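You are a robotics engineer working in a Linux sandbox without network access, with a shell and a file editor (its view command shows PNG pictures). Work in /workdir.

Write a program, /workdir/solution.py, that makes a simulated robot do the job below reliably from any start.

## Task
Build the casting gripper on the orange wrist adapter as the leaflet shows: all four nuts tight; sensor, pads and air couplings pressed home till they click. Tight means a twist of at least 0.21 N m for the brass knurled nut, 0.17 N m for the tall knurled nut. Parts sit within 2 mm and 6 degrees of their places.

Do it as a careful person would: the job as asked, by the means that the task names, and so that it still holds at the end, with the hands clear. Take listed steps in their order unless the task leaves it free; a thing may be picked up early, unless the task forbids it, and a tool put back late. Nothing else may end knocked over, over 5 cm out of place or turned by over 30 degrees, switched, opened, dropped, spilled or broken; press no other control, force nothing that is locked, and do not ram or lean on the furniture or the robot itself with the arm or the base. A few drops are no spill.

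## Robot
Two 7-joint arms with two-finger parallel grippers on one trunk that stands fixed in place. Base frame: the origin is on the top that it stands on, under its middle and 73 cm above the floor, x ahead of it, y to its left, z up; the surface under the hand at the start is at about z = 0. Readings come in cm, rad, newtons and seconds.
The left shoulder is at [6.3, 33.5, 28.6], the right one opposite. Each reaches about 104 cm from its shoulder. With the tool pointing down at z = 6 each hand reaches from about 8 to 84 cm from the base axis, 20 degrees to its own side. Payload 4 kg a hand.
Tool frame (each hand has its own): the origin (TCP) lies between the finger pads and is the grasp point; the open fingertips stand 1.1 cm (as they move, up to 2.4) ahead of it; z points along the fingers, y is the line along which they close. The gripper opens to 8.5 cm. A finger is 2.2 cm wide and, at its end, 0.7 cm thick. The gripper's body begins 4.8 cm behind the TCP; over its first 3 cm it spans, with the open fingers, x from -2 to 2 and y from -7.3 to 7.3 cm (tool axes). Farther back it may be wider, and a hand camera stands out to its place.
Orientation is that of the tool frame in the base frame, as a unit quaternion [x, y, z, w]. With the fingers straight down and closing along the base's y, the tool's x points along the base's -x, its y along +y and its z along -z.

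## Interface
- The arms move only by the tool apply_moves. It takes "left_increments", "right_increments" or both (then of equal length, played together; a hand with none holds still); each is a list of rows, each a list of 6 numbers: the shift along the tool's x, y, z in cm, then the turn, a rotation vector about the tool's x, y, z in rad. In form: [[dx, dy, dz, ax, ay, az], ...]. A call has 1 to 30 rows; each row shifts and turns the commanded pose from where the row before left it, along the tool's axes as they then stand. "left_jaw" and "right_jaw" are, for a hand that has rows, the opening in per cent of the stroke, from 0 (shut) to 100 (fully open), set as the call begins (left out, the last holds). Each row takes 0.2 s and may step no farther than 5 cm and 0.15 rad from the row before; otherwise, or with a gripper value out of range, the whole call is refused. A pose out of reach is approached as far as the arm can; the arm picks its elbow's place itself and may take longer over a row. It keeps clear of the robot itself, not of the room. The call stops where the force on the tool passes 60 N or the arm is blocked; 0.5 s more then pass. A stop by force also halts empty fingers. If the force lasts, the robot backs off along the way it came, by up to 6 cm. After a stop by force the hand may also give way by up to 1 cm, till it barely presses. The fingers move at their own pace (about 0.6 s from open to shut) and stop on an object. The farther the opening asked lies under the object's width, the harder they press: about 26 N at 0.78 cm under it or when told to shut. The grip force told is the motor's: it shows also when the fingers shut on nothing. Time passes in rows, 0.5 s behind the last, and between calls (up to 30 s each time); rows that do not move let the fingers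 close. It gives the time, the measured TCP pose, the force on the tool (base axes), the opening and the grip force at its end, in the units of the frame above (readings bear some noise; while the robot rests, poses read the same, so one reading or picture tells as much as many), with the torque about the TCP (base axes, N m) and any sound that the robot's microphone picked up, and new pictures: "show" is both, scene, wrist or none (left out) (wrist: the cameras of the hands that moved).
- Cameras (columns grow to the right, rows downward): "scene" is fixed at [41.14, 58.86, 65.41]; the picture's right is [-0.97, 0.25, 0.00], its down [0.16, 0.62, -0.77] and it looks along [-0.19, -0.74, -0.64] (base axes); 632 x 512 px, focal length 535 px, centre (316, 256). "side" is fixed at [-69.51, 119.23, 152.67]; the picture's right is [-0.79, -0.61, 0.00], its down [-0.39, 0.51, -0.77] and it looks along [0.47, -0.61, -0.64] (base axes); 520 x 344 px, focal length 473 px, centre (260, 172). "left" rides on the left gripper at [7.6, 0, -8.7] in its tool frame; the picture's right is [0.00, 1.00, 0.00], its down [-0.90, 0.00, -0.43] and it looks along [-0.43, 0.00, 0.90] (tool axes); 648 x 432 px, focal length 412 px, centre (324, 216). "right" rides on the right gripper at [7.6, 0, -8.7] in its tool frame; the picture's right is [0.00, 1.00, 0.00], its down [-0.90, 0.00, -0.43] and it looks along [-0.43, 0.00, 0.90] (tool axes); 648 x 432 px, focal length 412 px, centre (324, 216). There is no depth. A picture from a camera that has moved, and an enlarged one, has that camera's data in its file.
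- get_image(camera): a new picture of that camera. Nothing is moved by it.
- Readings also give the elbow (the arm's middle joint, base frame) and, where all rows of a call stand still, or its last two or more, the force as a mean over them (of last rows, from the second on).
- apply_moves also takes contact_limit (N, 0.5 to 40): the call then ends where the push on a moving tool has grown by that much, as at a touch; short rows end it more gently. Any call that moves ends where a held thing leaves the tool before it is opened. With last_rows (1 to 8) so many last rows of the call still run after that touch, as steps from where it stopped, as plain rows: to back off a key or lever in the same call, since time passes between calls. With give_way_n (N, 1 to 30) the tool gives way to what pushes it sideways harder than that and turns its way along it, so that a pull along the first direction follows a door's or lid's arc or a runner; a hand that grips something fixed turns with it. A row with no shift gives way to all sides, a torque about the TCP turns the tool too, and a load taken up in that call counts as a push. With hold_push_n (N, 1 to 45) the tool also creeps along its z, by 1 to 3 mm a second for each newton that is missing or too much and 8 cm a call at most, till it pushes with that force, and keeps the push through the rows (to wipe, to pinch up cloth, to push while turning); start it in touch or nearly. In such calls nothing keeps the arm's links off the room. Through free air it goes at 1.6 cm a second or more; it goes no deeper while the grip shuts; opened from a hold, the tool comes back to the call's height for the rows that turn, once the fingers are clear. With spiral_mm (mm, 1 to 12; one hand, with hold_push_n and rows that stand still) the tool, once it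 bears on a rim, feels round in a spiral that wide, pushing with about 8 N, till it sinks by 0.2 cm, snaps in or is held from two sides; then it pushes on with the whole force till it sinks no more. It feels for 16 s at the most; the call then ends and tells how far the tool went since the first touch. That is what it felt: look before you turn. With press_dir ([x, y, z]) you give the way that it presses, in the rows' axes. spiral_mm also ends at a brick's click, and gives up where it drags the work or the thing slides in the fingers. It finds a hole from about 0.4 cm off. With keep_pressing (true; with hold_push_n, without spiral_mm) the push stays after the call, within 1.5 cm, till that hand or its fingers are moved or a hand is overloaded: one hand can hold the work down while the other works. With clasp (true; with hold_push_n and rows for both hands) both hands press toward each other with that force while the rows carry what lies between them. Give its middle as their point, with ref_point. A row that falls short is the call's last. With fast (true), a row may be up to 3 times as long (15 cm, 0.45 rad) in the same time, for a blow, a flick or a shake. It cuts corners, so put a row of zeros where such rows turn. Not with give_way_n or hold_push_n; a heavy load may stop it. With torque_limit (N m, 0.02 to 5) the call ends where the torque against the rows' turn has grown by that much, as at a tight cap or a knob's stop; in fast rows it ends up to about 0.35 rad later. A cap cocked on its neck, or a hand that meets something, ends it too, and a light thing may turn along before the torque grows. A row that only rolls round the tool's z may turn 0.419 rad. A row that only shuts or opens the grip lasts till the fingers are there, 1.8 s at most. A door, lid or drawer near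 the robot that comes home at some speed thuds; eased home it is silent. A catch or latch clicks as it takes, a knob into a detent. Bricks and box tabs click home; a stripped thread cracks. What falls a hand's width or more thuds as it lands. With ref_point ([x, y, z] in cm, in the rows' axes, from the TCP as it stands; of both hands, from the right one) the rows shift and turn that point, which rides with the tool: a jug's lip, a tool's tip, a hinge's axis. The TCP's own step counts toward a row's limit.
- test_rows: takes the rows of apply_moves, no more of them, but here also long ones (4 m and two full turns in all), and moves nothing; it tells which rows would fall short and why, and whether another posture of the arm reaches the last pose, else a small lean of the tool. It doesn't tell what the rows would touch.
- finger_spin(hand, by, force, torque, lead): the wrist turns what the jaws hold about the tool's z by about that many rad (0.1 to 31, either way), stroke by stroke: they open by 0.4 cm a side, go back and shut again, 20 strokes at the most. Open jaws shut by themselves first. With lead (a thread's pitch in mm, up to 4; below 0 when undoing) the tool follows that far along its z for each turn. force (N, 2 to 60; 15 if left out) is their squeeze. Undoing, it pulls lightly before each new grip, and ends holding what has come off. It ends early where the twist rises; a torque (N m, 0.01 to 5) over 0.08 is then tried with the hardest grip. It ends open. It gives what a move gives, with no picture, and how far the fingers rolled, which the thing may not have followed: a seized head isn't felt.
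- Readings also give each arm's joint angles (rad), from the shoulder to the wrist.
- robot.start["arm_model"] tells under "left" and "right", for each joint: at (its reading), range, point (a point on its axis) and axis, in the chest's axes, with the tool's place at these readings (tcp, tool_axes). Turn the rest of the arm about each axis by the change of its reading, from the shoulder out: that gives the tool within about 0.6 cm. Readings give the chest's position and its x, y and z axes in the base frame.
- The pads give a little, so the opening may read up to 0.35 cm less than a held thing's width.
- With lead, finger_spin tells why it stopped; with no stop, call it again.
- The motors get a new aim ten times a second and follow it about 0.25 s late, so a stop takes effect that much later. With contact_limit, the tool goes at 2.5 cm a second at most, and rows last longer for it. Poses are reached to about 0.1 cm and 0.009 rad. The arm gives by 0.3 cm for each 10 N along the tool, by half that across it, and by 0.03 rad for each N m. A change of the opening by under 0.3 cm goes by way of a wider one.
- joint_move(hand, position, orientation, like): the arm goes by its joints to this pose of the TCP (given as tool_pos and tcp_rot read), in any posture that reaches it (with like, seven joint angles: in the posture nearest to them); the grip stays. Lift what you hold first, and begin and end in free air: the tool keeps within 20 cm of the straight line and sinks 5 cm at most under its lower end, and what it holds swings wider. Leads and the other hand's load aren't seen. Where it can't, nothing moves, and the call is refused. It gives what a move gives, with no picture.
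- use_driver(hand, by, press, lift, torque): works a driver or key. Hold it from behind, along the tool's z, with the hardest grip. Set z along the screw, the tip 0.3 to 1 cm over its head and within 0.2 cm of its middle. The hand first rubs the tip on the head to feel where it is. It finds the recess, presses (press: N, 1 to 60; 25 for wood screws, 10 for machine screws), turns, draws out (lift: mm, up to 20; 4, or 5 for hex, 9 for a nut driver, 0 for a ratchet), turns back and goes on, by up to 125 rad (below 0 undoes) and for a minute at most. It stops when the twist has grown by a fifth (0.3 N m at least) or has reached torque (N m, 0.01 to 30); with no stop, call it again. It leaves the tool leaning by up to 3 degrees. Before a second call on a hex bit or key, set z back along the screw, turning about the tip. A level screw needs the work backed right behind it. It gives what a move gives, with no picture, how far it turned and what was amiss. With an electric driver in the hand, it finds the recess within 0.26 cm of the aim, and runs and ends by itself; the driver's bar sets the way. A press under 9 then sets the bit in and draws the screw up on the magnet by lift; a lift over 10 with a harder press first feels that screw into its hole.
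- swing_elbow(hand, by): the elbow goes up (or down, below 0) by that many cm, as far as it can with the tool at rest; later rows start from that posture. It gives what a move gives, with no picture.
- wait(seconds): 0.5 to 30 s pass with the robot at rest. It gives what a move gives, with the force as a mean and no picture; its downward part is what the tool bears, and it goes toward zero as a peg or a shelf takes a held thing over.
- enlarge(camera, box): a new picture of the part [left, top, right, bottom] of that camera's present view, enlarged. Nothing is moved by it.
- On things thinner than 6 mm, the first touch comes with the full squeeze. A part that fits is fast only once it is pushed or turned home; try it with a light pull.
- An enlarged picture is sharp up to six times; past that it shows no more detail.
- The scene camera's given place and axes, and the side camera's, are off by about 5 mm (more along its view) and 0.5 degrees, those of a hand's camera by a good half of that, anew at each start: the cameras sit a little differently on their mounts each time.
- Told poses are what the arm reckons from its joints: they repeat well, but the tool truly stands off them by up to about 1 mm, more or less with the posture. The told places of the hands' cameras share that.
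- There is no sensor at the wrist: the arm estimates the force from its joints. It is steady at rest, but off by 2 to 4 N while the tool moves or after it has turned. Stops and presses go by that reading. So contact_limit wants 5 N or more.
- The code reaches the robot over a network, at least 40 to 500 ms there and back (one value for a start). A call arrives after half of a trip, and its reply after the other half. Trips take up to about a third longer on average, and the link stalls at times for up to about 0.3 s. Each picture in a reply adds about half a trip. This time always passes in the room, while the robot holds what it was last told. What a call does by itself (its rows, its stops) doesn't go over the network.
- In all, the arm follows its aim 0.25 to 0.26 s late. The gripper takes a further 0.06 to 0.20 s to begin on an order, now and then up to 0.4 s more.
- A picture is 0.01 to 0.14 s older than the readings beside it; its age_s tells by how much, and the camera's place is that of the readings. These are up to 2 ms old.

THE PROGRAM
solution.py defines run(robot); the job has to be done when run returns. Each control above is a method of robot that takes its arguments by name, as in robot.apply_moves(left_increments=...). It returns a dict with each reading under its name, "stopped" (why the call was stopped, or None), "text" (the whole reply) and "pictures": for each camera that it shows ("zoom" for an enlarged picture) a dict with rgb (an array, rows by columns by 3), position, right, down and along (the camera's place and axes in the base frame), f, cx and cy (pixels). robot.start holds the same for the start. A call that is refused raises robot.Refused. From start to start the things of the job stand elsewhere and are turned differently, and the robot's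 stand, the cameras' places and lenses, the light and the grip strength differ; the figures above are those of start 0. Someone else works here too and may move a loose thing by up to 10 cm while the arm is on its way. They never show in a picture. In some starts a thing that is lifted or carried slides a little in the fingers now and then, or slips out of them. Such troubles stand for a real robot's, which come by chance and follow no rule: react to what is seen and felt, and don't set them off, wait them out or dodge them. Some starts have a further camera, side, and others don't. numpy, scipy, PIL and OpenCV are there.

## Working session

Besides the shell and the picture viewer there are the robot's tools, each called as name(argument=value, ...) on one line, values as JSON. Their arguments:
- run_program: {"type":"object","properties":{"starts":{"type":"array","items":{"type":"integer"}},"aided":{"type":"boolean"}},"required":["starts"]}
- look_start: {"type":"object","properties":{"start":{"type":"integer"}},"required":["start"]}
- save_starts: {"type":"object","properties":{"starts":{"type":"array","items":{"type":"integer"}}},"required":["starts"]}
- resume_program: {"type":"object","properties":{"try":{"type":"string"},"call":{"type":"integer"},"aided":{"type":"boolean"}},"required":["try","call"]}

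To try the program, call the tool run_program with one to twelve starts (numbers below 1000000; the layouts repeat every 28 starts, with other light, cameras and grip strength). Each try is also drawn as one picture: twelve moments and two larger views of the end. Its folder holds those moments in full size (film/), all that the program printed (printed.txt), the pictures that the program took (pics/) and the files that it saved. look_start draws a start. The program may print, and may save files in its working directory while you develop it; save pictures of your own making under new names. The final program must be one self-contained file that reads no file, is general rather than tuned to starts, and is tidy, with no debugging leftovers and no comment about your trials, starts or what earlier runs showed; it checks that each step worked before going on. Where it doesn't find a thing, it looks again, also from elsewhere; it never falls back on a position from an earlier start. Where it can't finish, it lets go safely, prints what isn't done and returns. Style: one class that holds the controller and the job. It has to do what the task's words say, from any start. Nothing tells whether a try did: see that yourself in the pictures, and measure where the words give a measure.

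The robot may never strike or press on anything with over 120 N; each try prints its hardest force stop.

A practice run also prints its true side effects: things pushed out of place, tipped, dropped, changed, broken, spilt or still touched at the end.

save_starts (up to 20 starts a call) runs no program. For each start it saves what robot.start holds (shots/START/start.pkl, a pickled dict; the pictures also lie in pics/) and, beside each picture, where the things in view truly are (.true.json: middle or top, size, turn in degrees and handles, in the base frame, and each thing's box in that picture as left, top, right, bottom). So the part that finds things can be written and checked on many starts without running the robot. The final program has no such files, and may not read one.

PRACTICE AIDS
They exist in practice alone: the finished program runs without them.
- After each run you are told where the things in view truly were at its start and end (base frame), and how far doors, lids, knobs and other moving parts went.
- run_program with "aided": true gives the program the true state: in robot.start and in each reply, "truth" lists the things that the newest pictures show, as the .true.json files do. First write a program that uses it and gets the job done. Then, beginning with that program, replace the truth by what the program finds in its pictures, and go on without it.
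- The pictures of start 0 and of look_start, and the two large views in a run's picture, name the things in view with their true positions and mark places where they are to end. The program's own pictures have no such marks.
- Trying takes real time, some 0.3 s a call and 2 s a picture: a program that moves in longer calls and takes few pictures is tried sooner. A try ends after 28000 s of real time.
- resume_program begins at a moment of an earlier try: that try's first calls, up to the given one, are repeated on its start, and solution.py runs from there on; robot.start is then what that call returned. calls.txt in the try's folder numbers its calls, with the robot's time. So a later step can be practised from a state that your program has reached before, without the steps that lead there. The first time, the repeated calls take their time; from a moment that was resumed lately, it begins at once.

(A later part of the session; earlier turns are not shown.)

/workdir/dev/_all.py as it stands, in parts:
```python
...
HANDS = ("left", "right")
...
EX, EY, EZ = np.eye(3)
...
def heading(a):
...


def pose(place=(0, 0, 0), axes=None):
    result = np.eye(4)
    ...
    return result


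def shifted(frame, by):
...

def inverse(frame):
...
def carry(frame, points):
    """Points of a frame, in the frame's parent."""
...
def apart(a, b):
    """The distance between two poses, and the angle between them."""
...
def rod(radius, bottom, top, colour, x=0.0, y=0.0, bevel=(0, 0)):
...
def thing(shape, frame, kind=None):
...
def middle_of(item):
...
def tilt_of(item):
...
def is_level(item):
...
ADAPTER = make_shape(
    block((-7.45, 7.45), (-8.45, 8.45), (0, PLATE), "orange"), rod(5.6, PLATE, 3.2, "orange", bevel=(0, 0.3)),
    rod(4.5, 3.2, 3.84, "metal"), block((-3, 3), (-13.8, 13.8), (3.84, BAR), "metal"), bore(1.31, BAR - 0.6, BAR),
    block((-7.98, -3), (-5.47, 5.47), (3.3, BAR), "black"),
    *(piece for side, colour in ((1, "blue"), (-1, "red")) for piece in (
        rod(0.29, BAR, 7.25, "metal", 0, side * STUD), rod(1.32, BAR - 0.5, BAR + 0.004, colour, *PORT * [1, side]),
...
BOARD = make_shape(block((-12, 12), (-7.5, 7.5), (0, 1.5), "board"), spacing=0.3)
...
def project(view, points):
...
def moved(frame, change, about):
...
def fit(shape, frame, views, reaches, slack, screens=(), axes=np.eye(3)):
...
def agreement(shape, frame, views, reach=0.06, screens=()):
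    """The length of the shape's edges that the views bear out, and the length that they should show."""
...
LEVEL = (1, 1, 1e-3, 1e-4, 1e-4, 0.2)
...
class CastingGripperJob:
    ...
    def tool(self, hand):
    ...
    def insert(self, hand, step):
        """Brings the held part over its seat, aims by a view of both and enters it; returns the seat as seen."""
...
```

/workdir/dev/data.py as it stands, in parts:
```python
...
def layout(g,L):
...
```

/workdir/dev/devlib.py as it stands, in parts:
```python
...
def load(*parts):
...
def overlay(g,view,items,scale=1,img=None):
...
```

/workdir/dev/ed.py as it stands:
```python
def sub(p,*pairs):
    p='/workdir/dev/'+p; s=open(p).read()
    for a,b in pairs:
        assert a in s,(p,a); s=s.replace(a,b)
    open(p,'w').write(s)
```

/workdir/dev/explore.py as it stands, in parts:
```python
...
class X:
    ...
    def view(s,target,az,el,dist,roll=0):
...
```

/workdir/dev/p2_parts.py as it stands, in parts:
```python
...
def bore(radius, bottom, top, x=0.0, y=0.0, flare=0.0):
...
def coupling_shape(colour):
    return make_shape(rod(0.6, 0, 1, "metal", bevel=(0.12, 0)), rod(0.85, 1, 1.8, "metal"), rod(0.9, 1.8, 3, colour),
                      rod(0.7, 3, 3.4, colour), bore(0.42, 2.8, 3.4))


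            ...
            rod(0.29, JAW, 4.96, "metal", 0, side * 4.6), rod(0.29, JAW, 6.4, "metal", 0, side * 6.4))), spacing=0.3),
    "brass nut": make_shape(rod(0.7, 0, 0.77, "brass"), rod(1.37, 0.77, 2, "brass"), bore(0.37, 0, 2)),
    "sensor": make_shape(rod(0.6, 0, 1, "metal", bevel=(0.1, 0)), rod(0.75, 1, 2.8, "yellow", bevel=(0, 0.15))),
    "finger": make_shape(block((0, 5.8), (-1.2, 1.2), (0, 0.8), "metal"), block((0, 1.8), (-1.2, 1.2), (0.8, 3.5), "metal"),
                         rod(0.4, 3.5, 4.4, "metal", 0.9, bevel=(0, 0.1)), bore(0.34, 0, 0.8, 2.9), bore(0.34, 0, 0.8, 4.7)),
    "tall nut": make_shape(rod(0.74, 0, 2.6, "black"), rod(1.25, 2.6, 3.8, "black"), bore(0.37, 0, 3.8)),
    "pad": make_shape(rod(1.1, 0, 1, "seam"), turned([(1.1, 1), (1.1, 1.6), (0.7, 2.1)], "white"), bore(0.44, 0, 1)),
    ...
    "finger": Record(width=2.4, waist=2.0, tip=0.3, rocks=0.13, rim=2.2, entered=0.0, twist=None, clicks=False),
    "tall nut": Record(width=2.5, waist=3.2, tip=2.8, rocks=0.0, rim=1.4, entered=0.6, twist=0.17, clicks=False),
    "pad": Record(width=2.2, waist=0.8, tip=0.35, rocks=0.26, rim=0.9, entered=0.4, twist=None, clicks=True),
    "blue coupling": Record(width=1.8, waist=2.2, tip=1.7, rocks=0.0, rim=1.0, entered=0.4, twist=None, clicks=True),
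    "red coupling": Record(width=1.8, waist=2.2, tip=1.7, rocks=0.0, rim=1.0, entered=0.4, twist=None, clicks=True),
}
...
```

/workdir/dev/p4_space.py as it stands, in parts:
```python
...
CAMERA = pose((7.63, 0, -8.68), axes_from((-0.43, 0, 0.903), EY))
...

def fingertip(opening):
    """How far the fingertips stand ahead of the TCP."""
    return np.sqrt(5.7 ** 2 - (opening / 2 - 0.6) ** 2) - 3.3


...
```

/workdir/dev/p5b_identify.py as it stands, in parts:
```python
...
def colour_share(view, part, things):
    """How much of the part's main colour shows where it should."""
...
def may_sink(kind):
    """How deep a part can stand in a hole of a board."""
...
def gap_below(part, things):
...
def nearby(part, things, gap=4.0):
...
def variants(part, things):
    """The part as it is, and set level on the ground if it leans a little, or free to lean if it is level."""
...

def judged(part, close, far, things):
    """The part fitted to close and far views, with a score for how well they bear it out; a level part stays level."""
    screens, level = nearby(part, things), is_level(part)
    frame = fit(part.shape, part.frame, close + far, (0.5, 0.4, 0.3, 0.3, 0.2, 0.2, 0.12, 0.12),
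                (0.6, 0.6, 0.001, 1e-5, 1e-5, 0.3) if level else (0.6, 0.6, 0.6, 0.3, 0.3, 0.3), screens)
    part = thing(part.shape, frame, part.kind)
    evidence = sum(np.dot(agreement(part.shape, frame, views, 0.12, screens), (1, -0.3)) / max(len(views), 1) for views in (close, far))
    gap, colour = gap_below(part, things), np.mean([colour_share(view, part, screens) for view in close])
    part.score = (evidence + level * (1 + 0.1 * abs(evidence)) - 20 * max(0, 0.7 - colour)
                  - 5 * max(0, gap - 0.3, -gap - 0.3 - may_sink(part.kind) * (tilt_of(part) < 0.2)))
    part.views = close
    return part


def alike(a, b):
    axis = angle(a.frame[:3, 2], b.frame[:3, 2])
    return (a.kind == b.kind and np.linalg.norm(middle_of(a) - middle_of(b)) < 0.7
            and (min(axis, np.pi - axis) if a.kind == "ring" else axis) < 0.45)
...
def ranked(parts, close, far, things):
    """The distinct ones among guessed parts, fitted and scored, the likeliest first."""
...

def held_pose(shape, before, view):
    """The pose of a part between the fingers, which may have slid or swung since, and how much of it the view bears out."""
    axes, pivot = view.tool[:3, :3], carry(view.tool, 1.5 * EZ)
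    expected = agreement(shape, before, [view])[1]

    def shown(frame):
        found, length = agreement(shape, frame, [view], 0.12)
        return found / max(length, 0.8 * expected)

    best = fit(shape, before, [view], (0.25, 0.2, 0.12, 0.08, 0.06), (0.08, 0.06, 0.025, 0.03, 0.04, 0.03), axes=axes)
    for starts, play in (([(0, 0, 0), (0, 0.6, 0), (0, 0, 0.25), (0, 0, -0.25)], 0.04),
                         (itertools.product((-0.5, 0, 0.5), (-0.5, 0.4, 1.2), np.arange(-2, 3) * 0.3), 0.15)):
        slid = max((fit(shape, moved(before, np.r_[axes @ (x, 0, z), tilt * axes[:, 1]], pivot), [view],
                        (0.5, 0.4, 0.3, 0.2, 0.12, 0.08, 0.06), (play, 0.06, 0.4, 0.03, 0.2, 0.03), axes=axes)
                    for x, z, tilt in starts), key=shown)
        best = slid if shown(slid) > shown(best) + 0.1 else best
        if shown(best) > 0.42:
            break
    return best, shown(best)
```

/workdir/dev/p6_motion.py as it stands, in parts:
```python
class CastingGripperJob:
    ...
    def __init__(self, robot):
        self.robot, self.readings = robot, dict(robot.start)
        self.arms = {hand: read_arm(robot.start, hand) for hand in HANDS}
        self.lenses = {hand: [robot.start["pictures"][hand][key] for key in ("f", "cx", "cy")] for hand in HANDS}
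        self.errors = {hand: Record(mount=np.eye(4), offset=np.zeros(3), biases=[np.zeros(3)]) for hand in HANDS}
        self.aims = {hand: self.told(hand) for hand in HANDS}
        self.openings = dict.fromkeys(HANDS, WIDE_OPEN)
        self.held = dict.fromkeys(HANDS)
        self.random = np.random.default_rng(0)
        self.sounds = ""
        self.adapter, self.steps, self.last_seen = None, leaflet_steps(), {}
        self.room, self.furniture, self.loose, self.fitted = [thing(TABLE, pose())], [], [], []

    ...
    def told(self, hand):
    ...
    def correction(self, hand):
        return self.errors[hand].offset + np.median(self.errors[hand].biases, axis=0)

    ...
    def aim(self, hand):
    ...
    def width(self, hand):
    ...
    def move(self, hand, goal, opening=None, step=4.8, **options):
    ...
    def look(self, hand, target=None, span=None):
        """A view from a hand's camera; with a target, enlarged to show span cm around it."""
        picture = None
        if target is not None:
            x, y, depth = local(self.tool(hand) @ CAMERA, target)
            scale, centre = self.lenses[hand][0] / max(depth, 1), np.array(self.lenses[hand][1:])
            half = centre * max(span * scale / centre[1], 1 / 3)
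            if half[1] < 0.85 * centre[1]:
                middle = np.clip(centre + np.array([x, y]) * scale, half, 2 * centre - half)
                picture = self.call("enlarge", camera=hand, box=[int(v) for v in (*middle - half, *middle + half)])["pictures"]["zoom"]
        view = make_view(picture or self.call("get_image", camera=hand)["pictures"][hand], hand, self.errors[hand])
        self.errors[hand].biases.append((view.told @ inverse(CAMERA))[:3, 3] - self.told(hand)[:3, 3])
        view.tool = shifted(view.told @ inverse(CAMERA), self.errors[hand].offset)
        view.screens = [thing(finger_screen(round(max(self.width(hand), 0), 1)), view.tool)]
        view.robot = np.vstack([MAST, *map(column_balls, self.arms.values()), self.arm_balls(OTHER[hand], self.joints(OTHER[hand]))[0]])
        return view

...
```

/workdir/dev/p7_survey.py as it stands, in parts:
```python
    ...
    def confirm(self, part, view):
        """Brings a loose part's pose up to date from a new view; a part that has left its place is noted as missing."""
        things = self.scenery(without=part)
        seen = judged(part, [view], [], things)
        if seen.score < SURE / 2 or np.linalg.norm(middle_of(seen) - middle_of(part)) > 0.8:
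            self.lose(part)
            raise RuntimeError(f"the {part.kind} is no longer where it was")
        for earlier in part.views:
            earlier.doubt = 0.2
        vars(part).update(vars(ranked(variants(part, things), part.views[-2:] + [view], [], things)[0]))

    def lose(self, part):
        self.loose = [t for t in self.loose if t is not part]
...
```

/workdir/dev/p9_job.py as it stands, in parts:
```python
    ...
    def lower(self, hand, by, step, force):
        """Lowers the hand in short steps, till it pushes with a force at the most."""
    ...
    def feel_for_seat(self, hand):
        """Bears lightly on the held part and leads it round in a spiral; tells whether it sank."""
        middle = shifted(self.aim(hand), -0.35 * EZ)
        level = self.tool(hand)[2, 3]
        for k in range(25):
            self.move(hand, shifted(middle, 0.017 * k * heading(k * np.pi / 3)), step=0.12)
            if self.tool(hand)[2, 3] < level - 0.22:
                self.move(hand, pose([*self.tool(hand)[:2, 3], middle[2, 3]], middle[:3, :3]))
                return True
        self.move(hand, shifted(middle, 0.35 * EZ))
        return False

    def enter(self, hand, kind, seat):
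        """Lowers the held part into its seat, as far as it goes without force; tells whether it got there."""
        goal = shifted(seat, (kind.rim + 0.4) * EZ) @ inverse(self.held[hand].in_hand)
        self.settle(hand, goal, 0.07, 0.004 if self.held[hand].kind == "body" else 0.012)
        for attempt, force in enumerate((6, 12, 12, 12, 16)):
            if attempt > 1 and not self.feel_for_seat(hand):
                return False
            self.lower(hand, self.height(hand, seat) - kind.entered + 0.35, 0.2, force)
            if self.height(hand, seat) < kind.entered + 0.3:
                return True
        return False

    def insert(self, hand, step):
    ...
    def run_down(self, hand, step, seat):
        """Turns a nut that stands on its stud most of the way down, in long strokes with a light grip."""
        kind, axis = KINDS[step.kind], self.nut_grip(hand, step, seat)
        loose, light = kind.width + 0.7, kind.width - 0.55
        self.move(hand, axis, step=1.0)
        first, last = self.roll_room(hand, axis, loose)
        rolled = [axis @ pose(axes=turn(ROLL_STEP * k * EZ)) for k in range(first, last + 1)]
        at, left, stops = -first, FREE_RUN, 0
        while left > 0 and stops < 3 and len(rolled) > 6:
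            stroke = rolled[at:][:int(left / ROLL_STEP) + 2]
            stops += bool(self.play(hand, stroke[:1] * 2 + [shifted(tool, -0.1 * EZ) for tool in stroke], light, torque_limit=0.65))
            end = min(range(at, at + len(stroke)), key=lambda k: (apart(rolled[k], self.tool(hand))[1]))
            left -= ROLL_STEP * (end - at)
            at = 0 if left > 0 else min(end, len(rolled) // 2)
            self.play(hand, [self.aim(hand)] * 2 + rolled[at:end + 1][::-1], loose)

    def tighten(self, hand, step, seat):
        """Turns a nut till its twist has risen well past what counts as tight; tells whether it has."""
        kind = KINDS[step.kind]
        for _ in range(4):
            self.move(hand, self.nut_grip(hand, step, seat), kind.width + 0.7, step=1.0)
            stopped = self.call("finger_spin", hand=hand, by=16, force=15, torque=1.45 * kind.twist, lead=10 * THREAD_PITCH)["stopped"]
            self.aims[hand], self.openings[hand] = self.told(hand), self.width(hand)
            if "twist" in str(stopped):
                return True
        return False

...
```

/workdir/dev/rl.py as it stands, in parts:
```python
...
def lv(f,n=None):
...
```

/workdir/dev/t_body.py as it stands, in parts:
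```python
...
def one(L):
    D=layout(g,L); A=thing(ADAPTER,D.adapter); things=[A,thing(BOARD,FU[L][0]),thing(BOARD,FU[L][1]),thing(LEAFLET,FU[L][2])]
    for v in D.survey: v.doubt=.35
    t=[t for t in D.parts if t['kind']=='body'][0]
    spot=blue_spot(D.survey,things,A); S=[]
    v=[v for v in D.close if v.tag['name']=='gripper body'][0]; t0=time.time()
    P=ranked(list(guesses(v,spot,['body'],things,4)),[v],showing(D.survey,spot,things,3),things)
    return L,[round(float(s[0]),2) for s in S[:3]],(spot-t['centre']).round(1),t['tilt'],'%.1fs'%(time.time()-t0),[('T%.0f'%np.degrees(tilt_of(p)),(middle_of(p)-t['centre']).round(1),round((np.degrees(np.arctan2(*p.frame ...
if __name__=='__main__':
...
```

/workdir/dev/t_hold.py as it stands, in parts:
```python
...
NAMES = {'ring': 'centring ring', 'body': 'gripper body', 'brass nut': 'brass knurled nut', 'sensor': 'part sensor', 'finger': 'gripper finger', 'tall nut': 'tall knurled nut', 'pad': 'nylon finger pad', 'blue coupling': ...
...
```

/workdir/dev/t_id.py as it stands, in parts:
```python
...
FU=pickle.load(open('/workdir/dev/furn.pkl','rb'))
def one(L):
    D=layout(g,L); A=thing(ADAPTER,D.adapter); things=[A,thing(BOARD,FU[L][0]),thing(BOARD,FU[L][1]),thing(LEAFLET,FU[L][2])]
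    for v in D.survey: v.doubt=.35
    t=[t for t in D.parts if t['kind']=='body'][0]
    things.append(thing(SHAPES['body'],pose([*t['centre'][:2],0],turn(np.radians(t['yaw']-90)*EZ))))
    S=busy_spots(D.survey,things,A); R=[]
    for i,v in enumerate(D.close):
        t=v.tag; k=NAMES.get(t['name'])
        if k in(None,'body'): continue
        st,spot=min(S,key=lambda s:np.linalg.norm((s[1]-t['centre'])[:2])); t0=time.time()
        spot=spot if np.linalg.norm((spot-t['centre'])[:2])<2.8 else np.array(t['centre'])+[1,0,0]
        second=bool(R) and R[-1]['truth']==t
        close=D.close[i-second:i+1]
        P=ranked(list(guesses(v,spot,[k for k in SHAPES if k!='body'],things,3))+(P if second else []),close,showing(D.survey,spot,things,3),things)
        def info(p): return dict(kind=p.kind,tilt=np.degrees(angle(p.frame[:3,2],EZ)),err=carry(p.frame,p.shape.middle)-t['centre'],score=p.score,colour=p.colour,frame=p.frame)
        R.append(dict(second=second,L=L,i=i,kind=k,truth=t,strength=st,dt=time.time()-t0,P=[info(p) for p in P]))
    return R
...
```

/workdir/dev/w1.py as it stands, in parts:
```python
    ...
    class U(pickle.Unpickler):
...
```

```bash
cd /workdir/dev; cat ed.py; cat > /tmp/e.py <<'E'
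import sys; sys.path.insert(0,'/workdir/dev')
from ed import sub
sub('p2_parts.py',
('''rod(0.6, 0, 1, "metal", bevel=(0.12, 0)), rod(0.85, 1, 1.8, "metal"), rod(0.9, 1.8, 3, colour),
                      rod(0.7, 3, 3.4, colour), bore(0.42, 2.8, 3.4))''',
 '''rod(0.61, 0, 1.02, "metal", bevel=(0.12, 0)), rod(0.84, 1.02, 1.87, "metal"), rod(0.87, 1.87, 3.02, colour),
                      rod(0.7, 3.02, 3.33, colour), bore(0.4, 2.8, 3.33))'''),
('rod(0.7, 0, 0.77, "brass"), rod(1.37, 0.77, 2, "brass"), bore(0.37, 0, 2)','rod(0.71, 0, 0.75, "brass"), rod(1.36, 0.75, 1.98, "brass"), bore(0.38, 0, 1.98)'),
('rod(0.6, 0, 1, "metal", bevel=(0.1, 0)), rod(0.75, 1, 2.8, "yellow"','rod(0.59, 0, 1.05, "metal", bevel=(0.1, 0)), rod(0.73, 1.05, 2.8, "yellow"'),
('rod(0.74, 0, 2.6, "black"), rod(1.25, 2.6, 3.8, "black"), bore(0.37, 0, 3.8)','rod(0.71, 0, 2.52, "black"), rod(1.21, 2.52, 3.75, "black"), bore(0.38, 0, 3.75)'),
('width=2.5, waist=3.2, tip=2.8,','width=2.48, waist=3.15, tip=2.7,'),
('"blue coupling": Record(width=1.8, waist=2.2, tip=1.7, rocks=0.0, rim=1.0, entered=0.4,','"blue coupling": Record(width=1.8, waist=2.2, tip=1.7, rocks=0.0, rim=1.0, entered=0.5,'),
('"red coupling": Record(width=1.8, waist=2.2, tip=1.7, rocks=0.0, rim=1.0, entered=0.4,','"red coupling": Record(width=1.8, waist=2.2, tip=1.7, rocks=0.0, rim=1.0, entered=0.5,'),
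)
s=open('p5b_identify.py').read(); i=s.index('def held_pose')
s=s[:i]+'''def held_pose(shape, before, view):
    """The pose of a part between the fingers, which may have slid or swung since, and how much of it the view bears out.

    A view hardly tells a shift along its line of sight, so the least change that explains it is taken.
    """
    axes, pivot = view.tool[:3, :3], carry(view.tool, 1.5 * EZ)
    expected = agreement(shape, before, [view])[1]

    def shown(frame):
        found, length = agreement(shape, frame, [view], 0.12)
        return found / max(length, 0.8 * expected)

    def merit(frame):
        across, _, along = np.abs(carry(frame @ inverse(before), pivot) - pivot) @ np.abs(axes)
        return shown(frame) - 0.3 * min(across, 0.4) - 0.15 * min(along, 0.4) - 0.3 * min(apart(frame, before)[1], 0.2)

    best = fit(shape, before, [view], (0.25, 0.2, 0.12, 0.08, 0.06), (0.08, 0.06, 0.01, 0.03, 0.04, 0.03), axes=axes)
    for starts, play in (([(0, 0, 0), (0, 0.6, 0), (0, 0, 0.25), (0, 0, -0.25)], 0.01),
                         (itertools.product((-0.5, 0, 0.5), (-0.5, 0.4, 1.2), np.arange(-2, 3) * 0.3), 0.15)):
        slid = [fit(shape, moved(before, np.r_[axes @ (x, 0, z), tilt * axes[:, 1]], pivot), [view],
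                    (0.5, 0.4, 0.3, 0.2, 0.12, 0.08, 0.06), (play, 0.06, 0.4, 0.03, 0.2, 0.03), axes=axes) for x, z, tilt in starts]
        best = max([best] + slid, key=merit)
        if shown(best) > 0.45:
            break
    return best, shown(best)
'''
s=s.replace("np.abs(carry(frame @ inverse(before), pivot) - pivot) @ np.abs(axes)","np.abs((carry(frame @ inverse(before), pivot) - pivot) @ axes)")
open('p5b_identify.py','w').write(s)
E
python3 /tmp/e.py
cat > t_hold2.py <<'E'
# held_pose on good views with made-up slides
from t_hold import *
from multiprocessing import Pool
from collections import defaultdict
cv2.setNumThreads(1)
def one(f):
    d=U(open(f,'rb')).load(); h=d['held']
    if not h: return []
    t=[t for t in d['truth'] or [] if t['name']==NAMES[h.kind]]
    if not t: return []
    t=min(t,key=lambda t:np.linalg.norm(t['centre']-middle_of(h)))
    if np.linalg.norm(t['centre']-middle_of(h))>.2 or abs(t['tilt']-np.degrees(tilt_of(h)))>3: return []
    v=lv(f[:-4]); ax=v.tool[:3,:3]; pv=carry(v.tool,1.5*EZ); R=[]
    for name,(x,z,tl) in dict(none=(0,0,0),z2=(0,.2,0),z4=(0,.4,0),z8=(0,.8,0),x2=(.2,0,0),x4=(-.4,0,0),t=(0,.1,.15)).items():
        b=moved(h.frame,-np.r_[ax@(x,0,z),tl*ax[:,1]],pv); fr,sh=held_pose(h.shape,b,v)
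        R.append((name,h.kind,f[14:-4],(carry(fr,h.shape.middle)-t['centre'])@ax,np.degrees(apart(fr,h.frame)[1]),sh))
    return R
R=sum(Pool(2).map(one,sorted(glob.glob('/workdir/runs/%s/v/*.pkl'%sys.argv[1]))),[])
for name in 'none z2 z4 z8 x2 x4 t'.split():
    E=np.array([r[3] for r in R if r[0]==name]); S=np.array([r[5] for r in R if r[0]==name]); T=np.array([r[4] for r in R if r[0]==name])
    print(name,len(E),'mean',E.mean(0),'p90',np.percentile(abs(E),90,axis=0),'max',abs(E).max(0),'tilt p90/max %.1f %.1f'%(np.percentile(T,90),T.max()),'shown min %.2f'%S.min())
    for r in R:
        if r[0]==name and name in('none','z4') and (abs(r[3]).max()>.2 or r[4]>5): print('    ',*r[1:4],'%.1f %.2f'%r[4:])
E
time python3 t_hold2.py '014_*'
```

```text
def sub(p,*pairs):
    p='/workdir/dev/'+p; s=open(p).read()
    for a,b in pairs:
        assert a in s,(p,a); s=s.replace(a,b)
    open(p,'w').write(s)
none 51 mean [-0.02 -0.    0.  ] p90 [0.1  0.1  0.11] max [0.22 0.13 0.3 ] tilt p90/max 1.5 3.0 shown min 0.51
     ring 014_start28/v/043 [ 0.06  0.07 -0.3 ] 3.0 0.68
     ring 014_start28/v/086 [-0.22  0.04  0.08] 0.5 0.81
z2 51 mean [-0.01 -0.   -0.04] p90 [0.09 0.1  0.16] max [0.17 0.13 0.21] tilt p90/max 1.9 3.3 shown min 0.48
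z4 51 mean [-0.01 -0.   -0.03] p90 [0.09 0.1  0.15] max [0.12 0.13 0.32] tilt p90/max 1.9 2.7 shown min 0.52
     ring 014_start28/v/043 [ 0.06  0.07 -0.32] 2.3 0.67
     finger 014_start49/v/066 [ 0.    0.05 -0.32] 2.4 0.59
     tall nut 014_start49/v/077 [ 0.12  0.03 -0.21] 0.3 0.66
z8 51 mean [-0.   -0.   -0.05] p90 [0.09 0.1  0.18] max [0.12 0.13 0.31] tilt p90/max 2.0 2.8 shown min 0.52
x2 51 mean [-0.17 -0.    0.19] p90 [0.26 0.1  0.38] max [0.29 0.14 0.53] tilt p90/max 2.5 4.5 shown min 0.46
x4 51 mean [ 0.14 -0.   -0.04] p90 [0.47 0.1  0.44] max [0.72 0.12 0.66] tilt p90/max 20.6 27.4 shown min 0.42
t 51 mean [ 0.   -0.   -0.03] p90 [0.22 0.1  0.16] max [0.27 0.13 0.23] tilt p90/max 3.9 8.6 shown min 0.41
real	0m21.975s
user	0m35.864s
sys	0m0.371s
```

```bash
cd /workdir/dev; cat > /tmp/e.py <<'E'
import sys; sys.path.insert(0,'/workdir/dev')
from ed import sub
sub('p6_motion.py',
('''self.errors = {hand: Record(mount=np.eye(4), offset=np.zeros(3), biases=[np.zeros(3)]) for hand in HANDS}''',
 '''self.errors = {hand: Record(mount=np.eye(4), offset=np.zeros(3), bias=np.zeros(3), camera=CAMERA, pairs=[]) for hand in HANDS}'''),
('''self.errors[hand].offset + np.median(self.errors[hand].biases, axis=0)''','''self.errors[hand].offset + self.errors[hand].bias'''),
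('''        self.errors[hand].biases.append((view.told @ inverse(CAMERA))[:3, 3] - self.told(hand)[:3, 3])
        view.tool = shifted(view.told @ inverse(CAMERA), self.errors[hand].offset)
''','''        view.tool = tool_by_camera(view.told, self.told(hand), self.errors[hand])
'''))
sub('p4_space.py',
('''def fingertip(opening):''','''def tool_by_camera(camera, tool, error):
    """The tool's pose from its camera's told pose, which is the steadier reading.

    Learns on the way how the two readings differ: by a bias in the base frame, and by the camera's place on the hand.
    """
    error.pairs.append((np.hstack([np.eye(3), tool[:3, :3]]), (camera @ inverse(CAMERA) - tool)[:3, 3]))
    rates, differences = (np.concatenate(column) for column in zip(*error.pairs))
    error.bias, place = np.linalg.solve(rates.T @ rates + np.diag([0.02] * 3 + [0.25] * 3), rates.T @ differences).reshape(2, 3)
    return shifted(camera @ inverse(shifted(CAMERA, place)), error.offset)


def fingertip(opening):'''))
sub('p6_motion.py',(' camera=CAMERA,',''))
sub('p5b_identify.py',
('''def judged(part, close, far, things):
    """The part fitted to close and far views, with a score for how well they bear it out; a level part stays level."""
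    screens, level = nearby(part, things), is_level(part)
    frame = fit(part.shape, part.frame, close + far, (0.5, 0.4, 0.3, 0.3, 0.2, 0.2, 0.12, 0.12),
                (0.6, 0.6, 0.001, 1e-5, 1e-5, 0.3) if level else (0.6, 0.6, 0.6, 0.3, 0.3, 0.3), screens)
    part = thing(part.shape, frame, part.kind)
    evidence = sum(np.dot(agreement(part.shape, frame, views, 0.12, screens), (1, -0.3)) / max(len(views), 1) for views in (close, far))
    gap, colour = gap_below(part, things), np.mean([colour_share(view, part, screens) for view in close])
    part.score = (evidence + level * (1 + 0.1 * abs(evidence)) - 20 * max(0, 0.7 - colour)
                  - 5 * max(0, gap - 0.3, -gap - 0.3 - may_sink(part.kind) * (tilt_of(part) < 0.2)))
''','''def judged(part, close, far, things):
    """The part fitted to close and far views, with a score for how well they bear it out.

    A level part stays level; one that leans is brought down on the ground, if that is near.
    """
    screens, level = nearby(part, things), is_level(part)
    part = thing(part.shape, fit(part.shape, part.frame, close + far, (0.5, 0.4, 0.3, 0.3, 0.2, 0.2, 0.12, 0.12),
                                 LEVEL if level else (0.6, 0.6, 0.6, 0.3, 0.3, 0.3), screens), part.kind)
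    gap, sinks = gap_below(part, things), may_sink(part.kind) * (tilt_of(part) < 0.2)
    if not level and (0.1 < gap < 0.6 or -0.4 < gap < -0.1 - sinks):
        ray = middle_of(part) - close[-1].camera[:3, 3]
        part.frame = fit(part.shape, shifted(part.frame, -gap * ray / ray[2]), close + far, (0.2, 0.12), (0.3, 0.3, 1e-3, 0.02, 0.02, 0.02), screens)
        gap = gap_below(part, things)
    evidence = sum(np.dot(agreement(part.shape, part.frame, views, 0.12, screens), (1, -0.3)) / max(len(views), 1) for views in (close, far))
    colour = np.mean([colour_share(view, part, screens) for view in close])
    part.score = evidence + level * (1 + 0.1 * abs(evidence)) - 20 * max(0, 0.7 - colour) - 5 * max(0, gap - 0.3, -gap - 0.3 - sinks)
'''))
sub('p7_survey.py',
('''        vars(part).update(vars(ranked(variants(part, things), part.views[-2:] + [view], [], things)[0]))
''','''        vars(part).update(vars(ranked(variants(part, things), part.views[-2:] + [view], [], things)[0]))
        part.frame = fit(part.shape, part.frame, [view], (0.3, 0.2, 0.12, 0.08), LEVEL, nearby(part, things))
'''))
sub('p9_job.py',
('''        """Bears lightly on the held part and leads it round in a spiral; tells whether it sank."""
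        middle = shifted(self.aim(hand), -0.35 * EZ)
        level = self.tool(hand)[2, 3]
        for k in range(25):
            self.move(hand, shifted(middle, 0.017 * k * heading(k * np.pi / 3)), step=0.12)
            if self.tool(hand)[2, 3] < level - 0.22:
                self.move(hand, pose([*self.tool(hand)[:2, 3], middle[2, 3]], middle[:3, :3]))
                return True
        self.move(hand, shifted(middle, 0.35 * EZ))
        return False
''','''        """Bears lightly on the held part and leads it round in a spiral; tells whether it sank, is caught or slides freely."""
        middle, passed = shifted(self.aim(hand), -0.3 * EZ), [self.tool(hand)[:3, 3]]
        for k in range(22):
            self.move(hand, shifted(middle, (0.1 + 0.025 * k) * heading(k * np.pi / 3)), step=0.15)
            passed.append(self.tool(hand)[:3, 3])
            if passed[-1][2] < passed[0][2] - 0.2:
                self.move(hand, pose([*passed[-1][:2], middle[2, 3]], middle[:3, :3]))
                return "sank"
        self.move(hand, shifted(middle, 0.3 * EZ))
        return "caught" if np.ptp(passed, axis=0)[:2].max() < 0.45 else "free"
'''),
('''            if attempt > 1 and not self.feel_for_seat(hand):
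                return False
            self.lower(hand, self.height(hand, seat) - kind.entered + 0.35, 0.2, force)
            if self.height(hand, seat) < kind.entered + 0.3:
                return True
        return False
''','''            felt = attempt > 1 and self.feel_for_seat(hand)
            if felt == "free":
                return False
            self.lower(hand, self.height(hand, seat) - kind.entered + 0.35, 0.2, force)
            height = self.height(hand, seat)
            if felt == "caught" or height < kind.entered + 0.3:
                return height < kind.rim - 0.15
        return False
'''),
('''            end = min(range(at, at + len(stroke))''','''            if self.width(hand) < light + 0.1:
                raise RuntimeError(f"the {step.kind} does not stand on its stud")
            end = min(range(at, at + len(stroke))'''),
('''            if "twist" in str(stopped):
                return True
''','''            if "twist" in str(stopped) or "nothing" in str(stopped):
                return "twist" in stopped
'''))
E
python3 /tmp/e.py; grep -n "biases" *.py | grep -v _all | cut -c1-150; grep -h "torque_limit" /workdir/runs/014_start{39,49,54}/log.txt | sed -E 's/.* w ([0-9.]+) .*/\1/' | sort -n | tr '\n' ' ' | cut -c1-700; grep -h -A3 "> press_home" /workdir/runs/014_start{39,49,54}/log.txt | grep -c "play.*contact_limit"; grep -h " spin " /workdir/runs/014_start{39,49,54}/log.txt | cut -c1-110
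```

```text
t_cal.py:8:        raw=ck(run,int(cks[-1][-8:-4])).errors[h].biases[1:]
1.95 1.95 1.95 1.95 1.95 1.95 2.3 2.3 2.3 2.3 2.3 2.3 2.3 2.3 2.3 2.3 2.3 2.3 2.3 2.3 2.3 2.3 2.3 2.3 2.3 2.3 2.3 2.3 2.3 2.32 2.32 2.32 2.32 2.32 2.32 2.32 2.4 2.42 2.48 2.48 2.48 2.48 2.48 2.56 2.59 2.59 2.59 2.59 2.59 2.59 2.59 2.59 2.59 2.59 2.6 2.6 2.6 2.6 2.6 2.6 2.6 2.6 2.6 2.6 2.6 2.6 2.61 2.61 2.61 2.72 2.75 2.77 2.77 2.77 2.77 2.81 2.81 2.81 2.81 
4
 193  425.7      spin None 16.005 6 [ 0.96  0.86 -0.29  1.29  0.24  1.03 -0.28] [30.73 18.83  8.97] w 3.86
 195  479.8      spin the twist at the wrist rose to the torque asked for 9.652 6 [ 1.08  0.83 -0.08  1.31  0.
 245  650.1      spin the twist at the wrist rose to the torque asked for 2.653 4 [ 1.29  0.53  0.61  2.07 -0.
 342  896.6      spin the twist at the wrist rose to the torque asked for 2.88 3 [ 0.28  0.28 -0.47  2.14  0.1
 373 1050.9      spin the twist at the wrist rose to the torque asked for 3.334 4 [ 1.26  0.46  0.46  1.85 -0.
 156  383.0      spin the twist at the wrist rose to the torque asked for 2.74 3 [ 1.36  0.67  0.93  2.   -0.7
 231  617.9      spin the twist at the wrist rose to the torque asked for 2.705 4 [ 0.95  0.62  1.21  2.31 -0.
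 334  884.8      spin the twist at the wrist rose to the torque asked for 2.897 3 [ 0.39  0.23  0.14  2.17 -0.
 368 1018.2      spin the twist at the wrist rose to the torque asked for 2.653 3 [ 0.7   0.73 -0.5   1.39  0.
 164  376.2      spin the twist at the wrist rose to the torque asked for 2.81 3 [ 1.01  0.84 -0.21  1.31  0.1
 194  509.8      spin the twist at the wrist rose to the torque asked for 3.334 4 [ 1.05  0.49  0.28  2.05 -0.
 279  738.2      spin the twist at the wrist rose to the torque asked for 3.107 3 [ 0.26  0.64 -1.    1.85  0.
 312  852.8      spin the jaws are shut, and hold nothing 0.0 0 [ 0.99  0.66 -0.14  1.44  0.1   1.06 -0.29] [3
 314  856.5      spin the jaws are shut, and hold nothing 0.0 0 [ 0.99  0.65 -0.14  1.45  0.1   1.04 -0.3 ] [3
 316  860.1      spin the jaws are shut, and hold nothing 0.0 0 [ 1.    0.65 -0.14  1.45  0.1   1.04 -0.3 ] [3
 318  863.9      spin the jaws are shut, and hold nothing 0.0 0 [ 1.    0.66 -0.14  1.44  0.1   1.06 -0.3 ] [3
 380 1064.8      spin the twist at the wrist rose to the torque asked for 2.74 3 [ 0.71  0.24  0.06  2.15 -0.0
```

```bash
cd /workdir/dev; sed -i 's/S=busy_spots(D.survey,things,A)/S=busy_spots(D.survey,things,A,False)/; s/things,3))+(P/things,3,False))+(P/; s/colour=p.colour/colour=0/' t_id.py; sed -i 's/blue_spot(D.survey,things,A)/blue_spot(D.survey,things,A,False)/; s/things,4))/things,4,False))/; s/,round(p.colour,2)//' t_body.py; cat data.py | head -40; time python3 t_id.py 2>&1 | cut -c1-200
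```

```text
import glob,pickle,numpy as np
from types import SimpleNamespace as Record
NAMES={'centring ring':'ring','gripper body':'body','brass knurled nut':'brass nut','part sensor':'sensor','gripper finger':'finger','tall knurled nut':'tall nut','nylon finger pad':'pad','blue air coupling':'blue coupling','red air coupling':'red coupling'}
DIRS={int(d.split('start')[1])%28:d for p in ('009','010','011') for d in glob.glob(f'/workdir/runs/{p}_*')}
def layout(g,L):
    d=pickle.load(open(DIRS[L]+'/log.pkl','rb')); E={h:Record(**e) for h,e in d['errors'].items()}; V=[]; known=[]
    ROB=np.vstack([g['MAST']]+[g['column_balls'](g['read_arm'](d['start'],h)) for h in g['HANDS']])
    for e in d['log']:
        T=e['told']; v=g['make_view'](dict(rgb=e['rgb'],position=T[:3,3],right=T[:3,0],down=T[:3,1],along=T[:3,2],f=e['f'],cx=e['centre'][0]+.5,cy=e['centre'][1]+.5),e['hand'],E[e['hand']])
        v.tool=g['shifted'](v.told@g['inverse'](g['CAMERA']),E[e['hand']].offset); v.screens=[g['thing'](g['finger_screen'](round(e['width'],1)),v.tool)]
        v.robot=ROB; v.tag=e['tag']; v.joints=e['joints']; V.append(v)
        for t in e['truth']:
            if not any(k['name']==t['name'] and np.linalg.norm(np.subtract(k['centre'],t['centre']))<.5 for k in known): known.append(t)
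    for t in known: t['kind']=NAMES.get(t['name'])
    return Record(survey=[v for v in V if v.tag=='survey'],close=[v for v in V if v.tag!='survey'],truth=known,parts=[t for t in known if t['kind']],adapter=d['adapter'],errors=E,start=d['start'])
1 15  red coupling 5 -> red coupling T17 e[0.2 0.  0. ] sc7.2 c0.00 | right: red coupling T0 e[-0.2  0.1 -0.4] sc3.3 c0.00
2 19  finger 22 -> pad T91 e[ 1.6  0.3 -2. ] sc-0.1 c0.00 | right: []
2 20 2nd finger 22 -> finger T14 e[0.1 0.5 0.3] sc2.1 c0.00 | right: []
15 6  pad 180 -> pad T36 e[-0.1  0.2  0.4] sc3.6 c0.00 | right: []
16 3  blue coupling 0 -> blue coupling T13 e[ 0.2 -0.   0.1] sc7.7 c0.00 | right: blue coupling T0 e[ 0.   0.1 -0. ] sc6.4 c0.00
18 3  finger 0 -> ring T0 e[-1.7  4.5 -1.6] sc23.3 c0.00 | right: finger T0 e[-0.1  0.   0. ] sc23.1 c0.00
20 1  ring 0 -> ring T19 e[-0.  -0.1  0.3] sc15.3 c0.00 | right: ring T0 e[-0.1 -0.2  0. ] sc13.3 c0.00
20 2  red coupling 1 -> red coupling T0 e[-0.5  0.1 -0.5] sc8.4 c0.00 | right: []
25 10  finger 0 -> pad T98 e[ 0.2 -0.1 -1. ] sc-0.8 c0.00 | right: []
26 4  sensor 0 -> finger T145 e[ 0.4 -1.1  1. ] sc2.4 c0.00 | right: []
26 10  brass nut 0 -> brass nut T10 e[0.2 0.1 0. ] sc9.7 c0.00 | right: brass nut T0 e[ 0.1 -0.  -0. ] sc9.3 c0.00
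377 time 1.411256900832887
ring 29 score [ 9.08 14.25 24.54] colour [0. 0. 0.] spot [0.57 0.59] margin [1.1 8.6]
brass nut 62 score [ 7.88 10.3  12.83] colour [0. 0. 0.] spot [0.42 0.46] margin [2.4 4.8]
sensor 27 score [ 5.4   9.09 12.04] colour [0. 0. 0.] spot [0.34 0.38] margin [1.9 4.7]
finger 69 score [ 5.13 12.69 22.42] colour [0. 0. 0.] spot [0.23 0.35] margin [ 0.8 11.7]
tall nut 63 score [ 8.65 10.28 13.76] colour [0. 0. 0.] spot [0.34 0.4 ] margin [4.1 5. ]
pad 62 score [ 4.96  9.23 14.44] colour [0. 0. 0.] spot [0.25 0.29] margin [0.4 5.9]
blue coupling 28 score [ 3.47  9.45 14.68] colour [0. 0. 0.] spot [0.36 0.4 ] margin [3.1 5.7]
red coupling 26 score [ 7.17  9.81 15.1 ] colour [0. 0. 0.] spot [0.4  0.44] margin [0.4 4.5]
real	4m48.780s
user	9m13.709s
sys	0m1.158s
```

```bash
cd /workdir/dev; cat > /tmp/a.py <<'E'
import pickle,numpy as np
R=pickle.load(open('/tmp/id.pkl','rb'))
seen=set()
for r in R:
    t=r['truth']; key=(r['L'],tuple(t['centre']))
    if key in seen: continue
    seen.add(key)
    if 2<t['tilt']<45 or (r['kind'] in('sensor','red coupling','blue coupling') and t['tilt']<3 and min(abs(t['centre'][2]-z) for z in ({'sensor':(1.4,2.9)}.get(r['kind'],(1.7,3.2))))>.15):
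        print(r['L'],r['kind'],t['centre'],t['tilt'],[('T%.0f'%p['tilt'],p['err'].round(1).tolist(),round(float(p['score']),1)) for p in r['P'][:3] if p['kind']==r['kind']])
E
python3 /tmp/a.py
```

```text
1 finger [19.9, -58.4, 3.2] 24 [('T22', [-0.0, 0.0, 0.0], 20.8), ('T0', [0.4, 0.0, 0.5], 3.3)]
1 red coupling [34.5, 6.0, 2.1] 5 [('T17', [0.2, 0.0, 0.0], 7.2), ('T15', [-0.4, 0.2, 0.0], 6.2), ('T0', [-0.2, 0.1, -0.4], 3.3)]
2 finger [26.8, -57.4, 2.5] 22 [('T20', [-0.1, 0.1, -0.1], 15.4)]
2 finger [38.4, -80.4, 3.1] 22 []
3 finger [26.5, -21.5, 2.7] 12 [('T6', [-0.3, -0.1, -0.0], 5.7), ('T0', [0.0, 0.1, 0.2], 4.9), ('T23', [0.3, 0.3, 0.1], 4.0)]
7 finger [39.6, -57.2, 3.1] 19 [('T19', [0.0, 0.0, -0.1], 23.4)]
8 finger [30.0, -33.1, 3.0] 17 [('T17', [-0.1, -0.2, -0.0], 21.9), ('T0', [-0.4, 0.0, -0.8], -0.1)]
9 finger [26.2, 5.8, 2.6] 9 [('T7', [0.1, -0.1, 0.1], 10.1), ('T0', [0.1, -0.2, -0.4], 10.0)]
10 finger [26.1, -12.3, 2.9] 14 [('T14', [0.0, -0.0, -0.1], 18.0), ('T0', [1.1, -1.6, 0.2], -2.2), ('T0', [1.1, -1.0, -0.7], -2.5)]
13 finger [48.3, -59.6, 3.0] 18 [('T17', [-0.0, 0.0, 0.0], 28.0), ('T0', [0.2, -0.2, -0.8], 1.5)]
13 finger [43.2, -48.0, 3.0] 17 [('T17', [-0.1, 0.0, -0.1], 28.7), ('T0', [-0.0, 0.3, -0.8], 6.2)]
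17 finger [18.3, -67.4, 3.1] 20 [('T20', [0.1, 0.1, -0.0], 25.9)]
20 red coupling [16.7, -33.9, 2.2] 1 [('T0', [-0.5, 0.1, -0.5], 8.4), ('T14', [-0.7, 0.1, -0.5], 4.2)]
22 finger [29.1, -68.9, 3.4] 26 [('T26', [-0.0, -0.0, -0.1], 32.3), ('T0', [-0.3, -1.0, 0.3], -2.0)]
23 sensor [30.5, -18.9, 1.9] 1 [('T0', [-0.0, -0.1, -0.0], 8.9), ('T180', [-0.0, -0.0, 0.9], 4.8), ('T15', [0.3, 0.4, -0.4], 3.2)]
```

```bash
cd /workdir/dev; cat > /tmp/a.py <<'E'
import sys; sys.path.insert(0,'/workdir/dev')
from t_id import *
ims=[]
for L,i in((20,2),(1,15),(2,19),(25,10),(15,6),(26,4)):
    D=layout(g,L); v=D.close[i]; things=[(ADAPTER,D.adapter),(BOARD,FU[L][0]),(BOARD,FU[L][1])]
    im=overlay(g,v,things); p=project(v,np.array(v.tag['centre']))[0]; cv2.circle(im,p.astype(int).tolist(),4,(255,0,255),1); cv2.putText(im,'L%d'%L,(5,25),0,.9,(255,255,0),2); ims.append(cv2.resize(im,(486,324)))
cv2.imwrite('/workdir/pics/x.png',np.vstack([np.hstack(ims[:3]),np.hstack(ims[3:])])[...,::-1])
E
python3 /tmp/a.py
```

```text
(no output)
```

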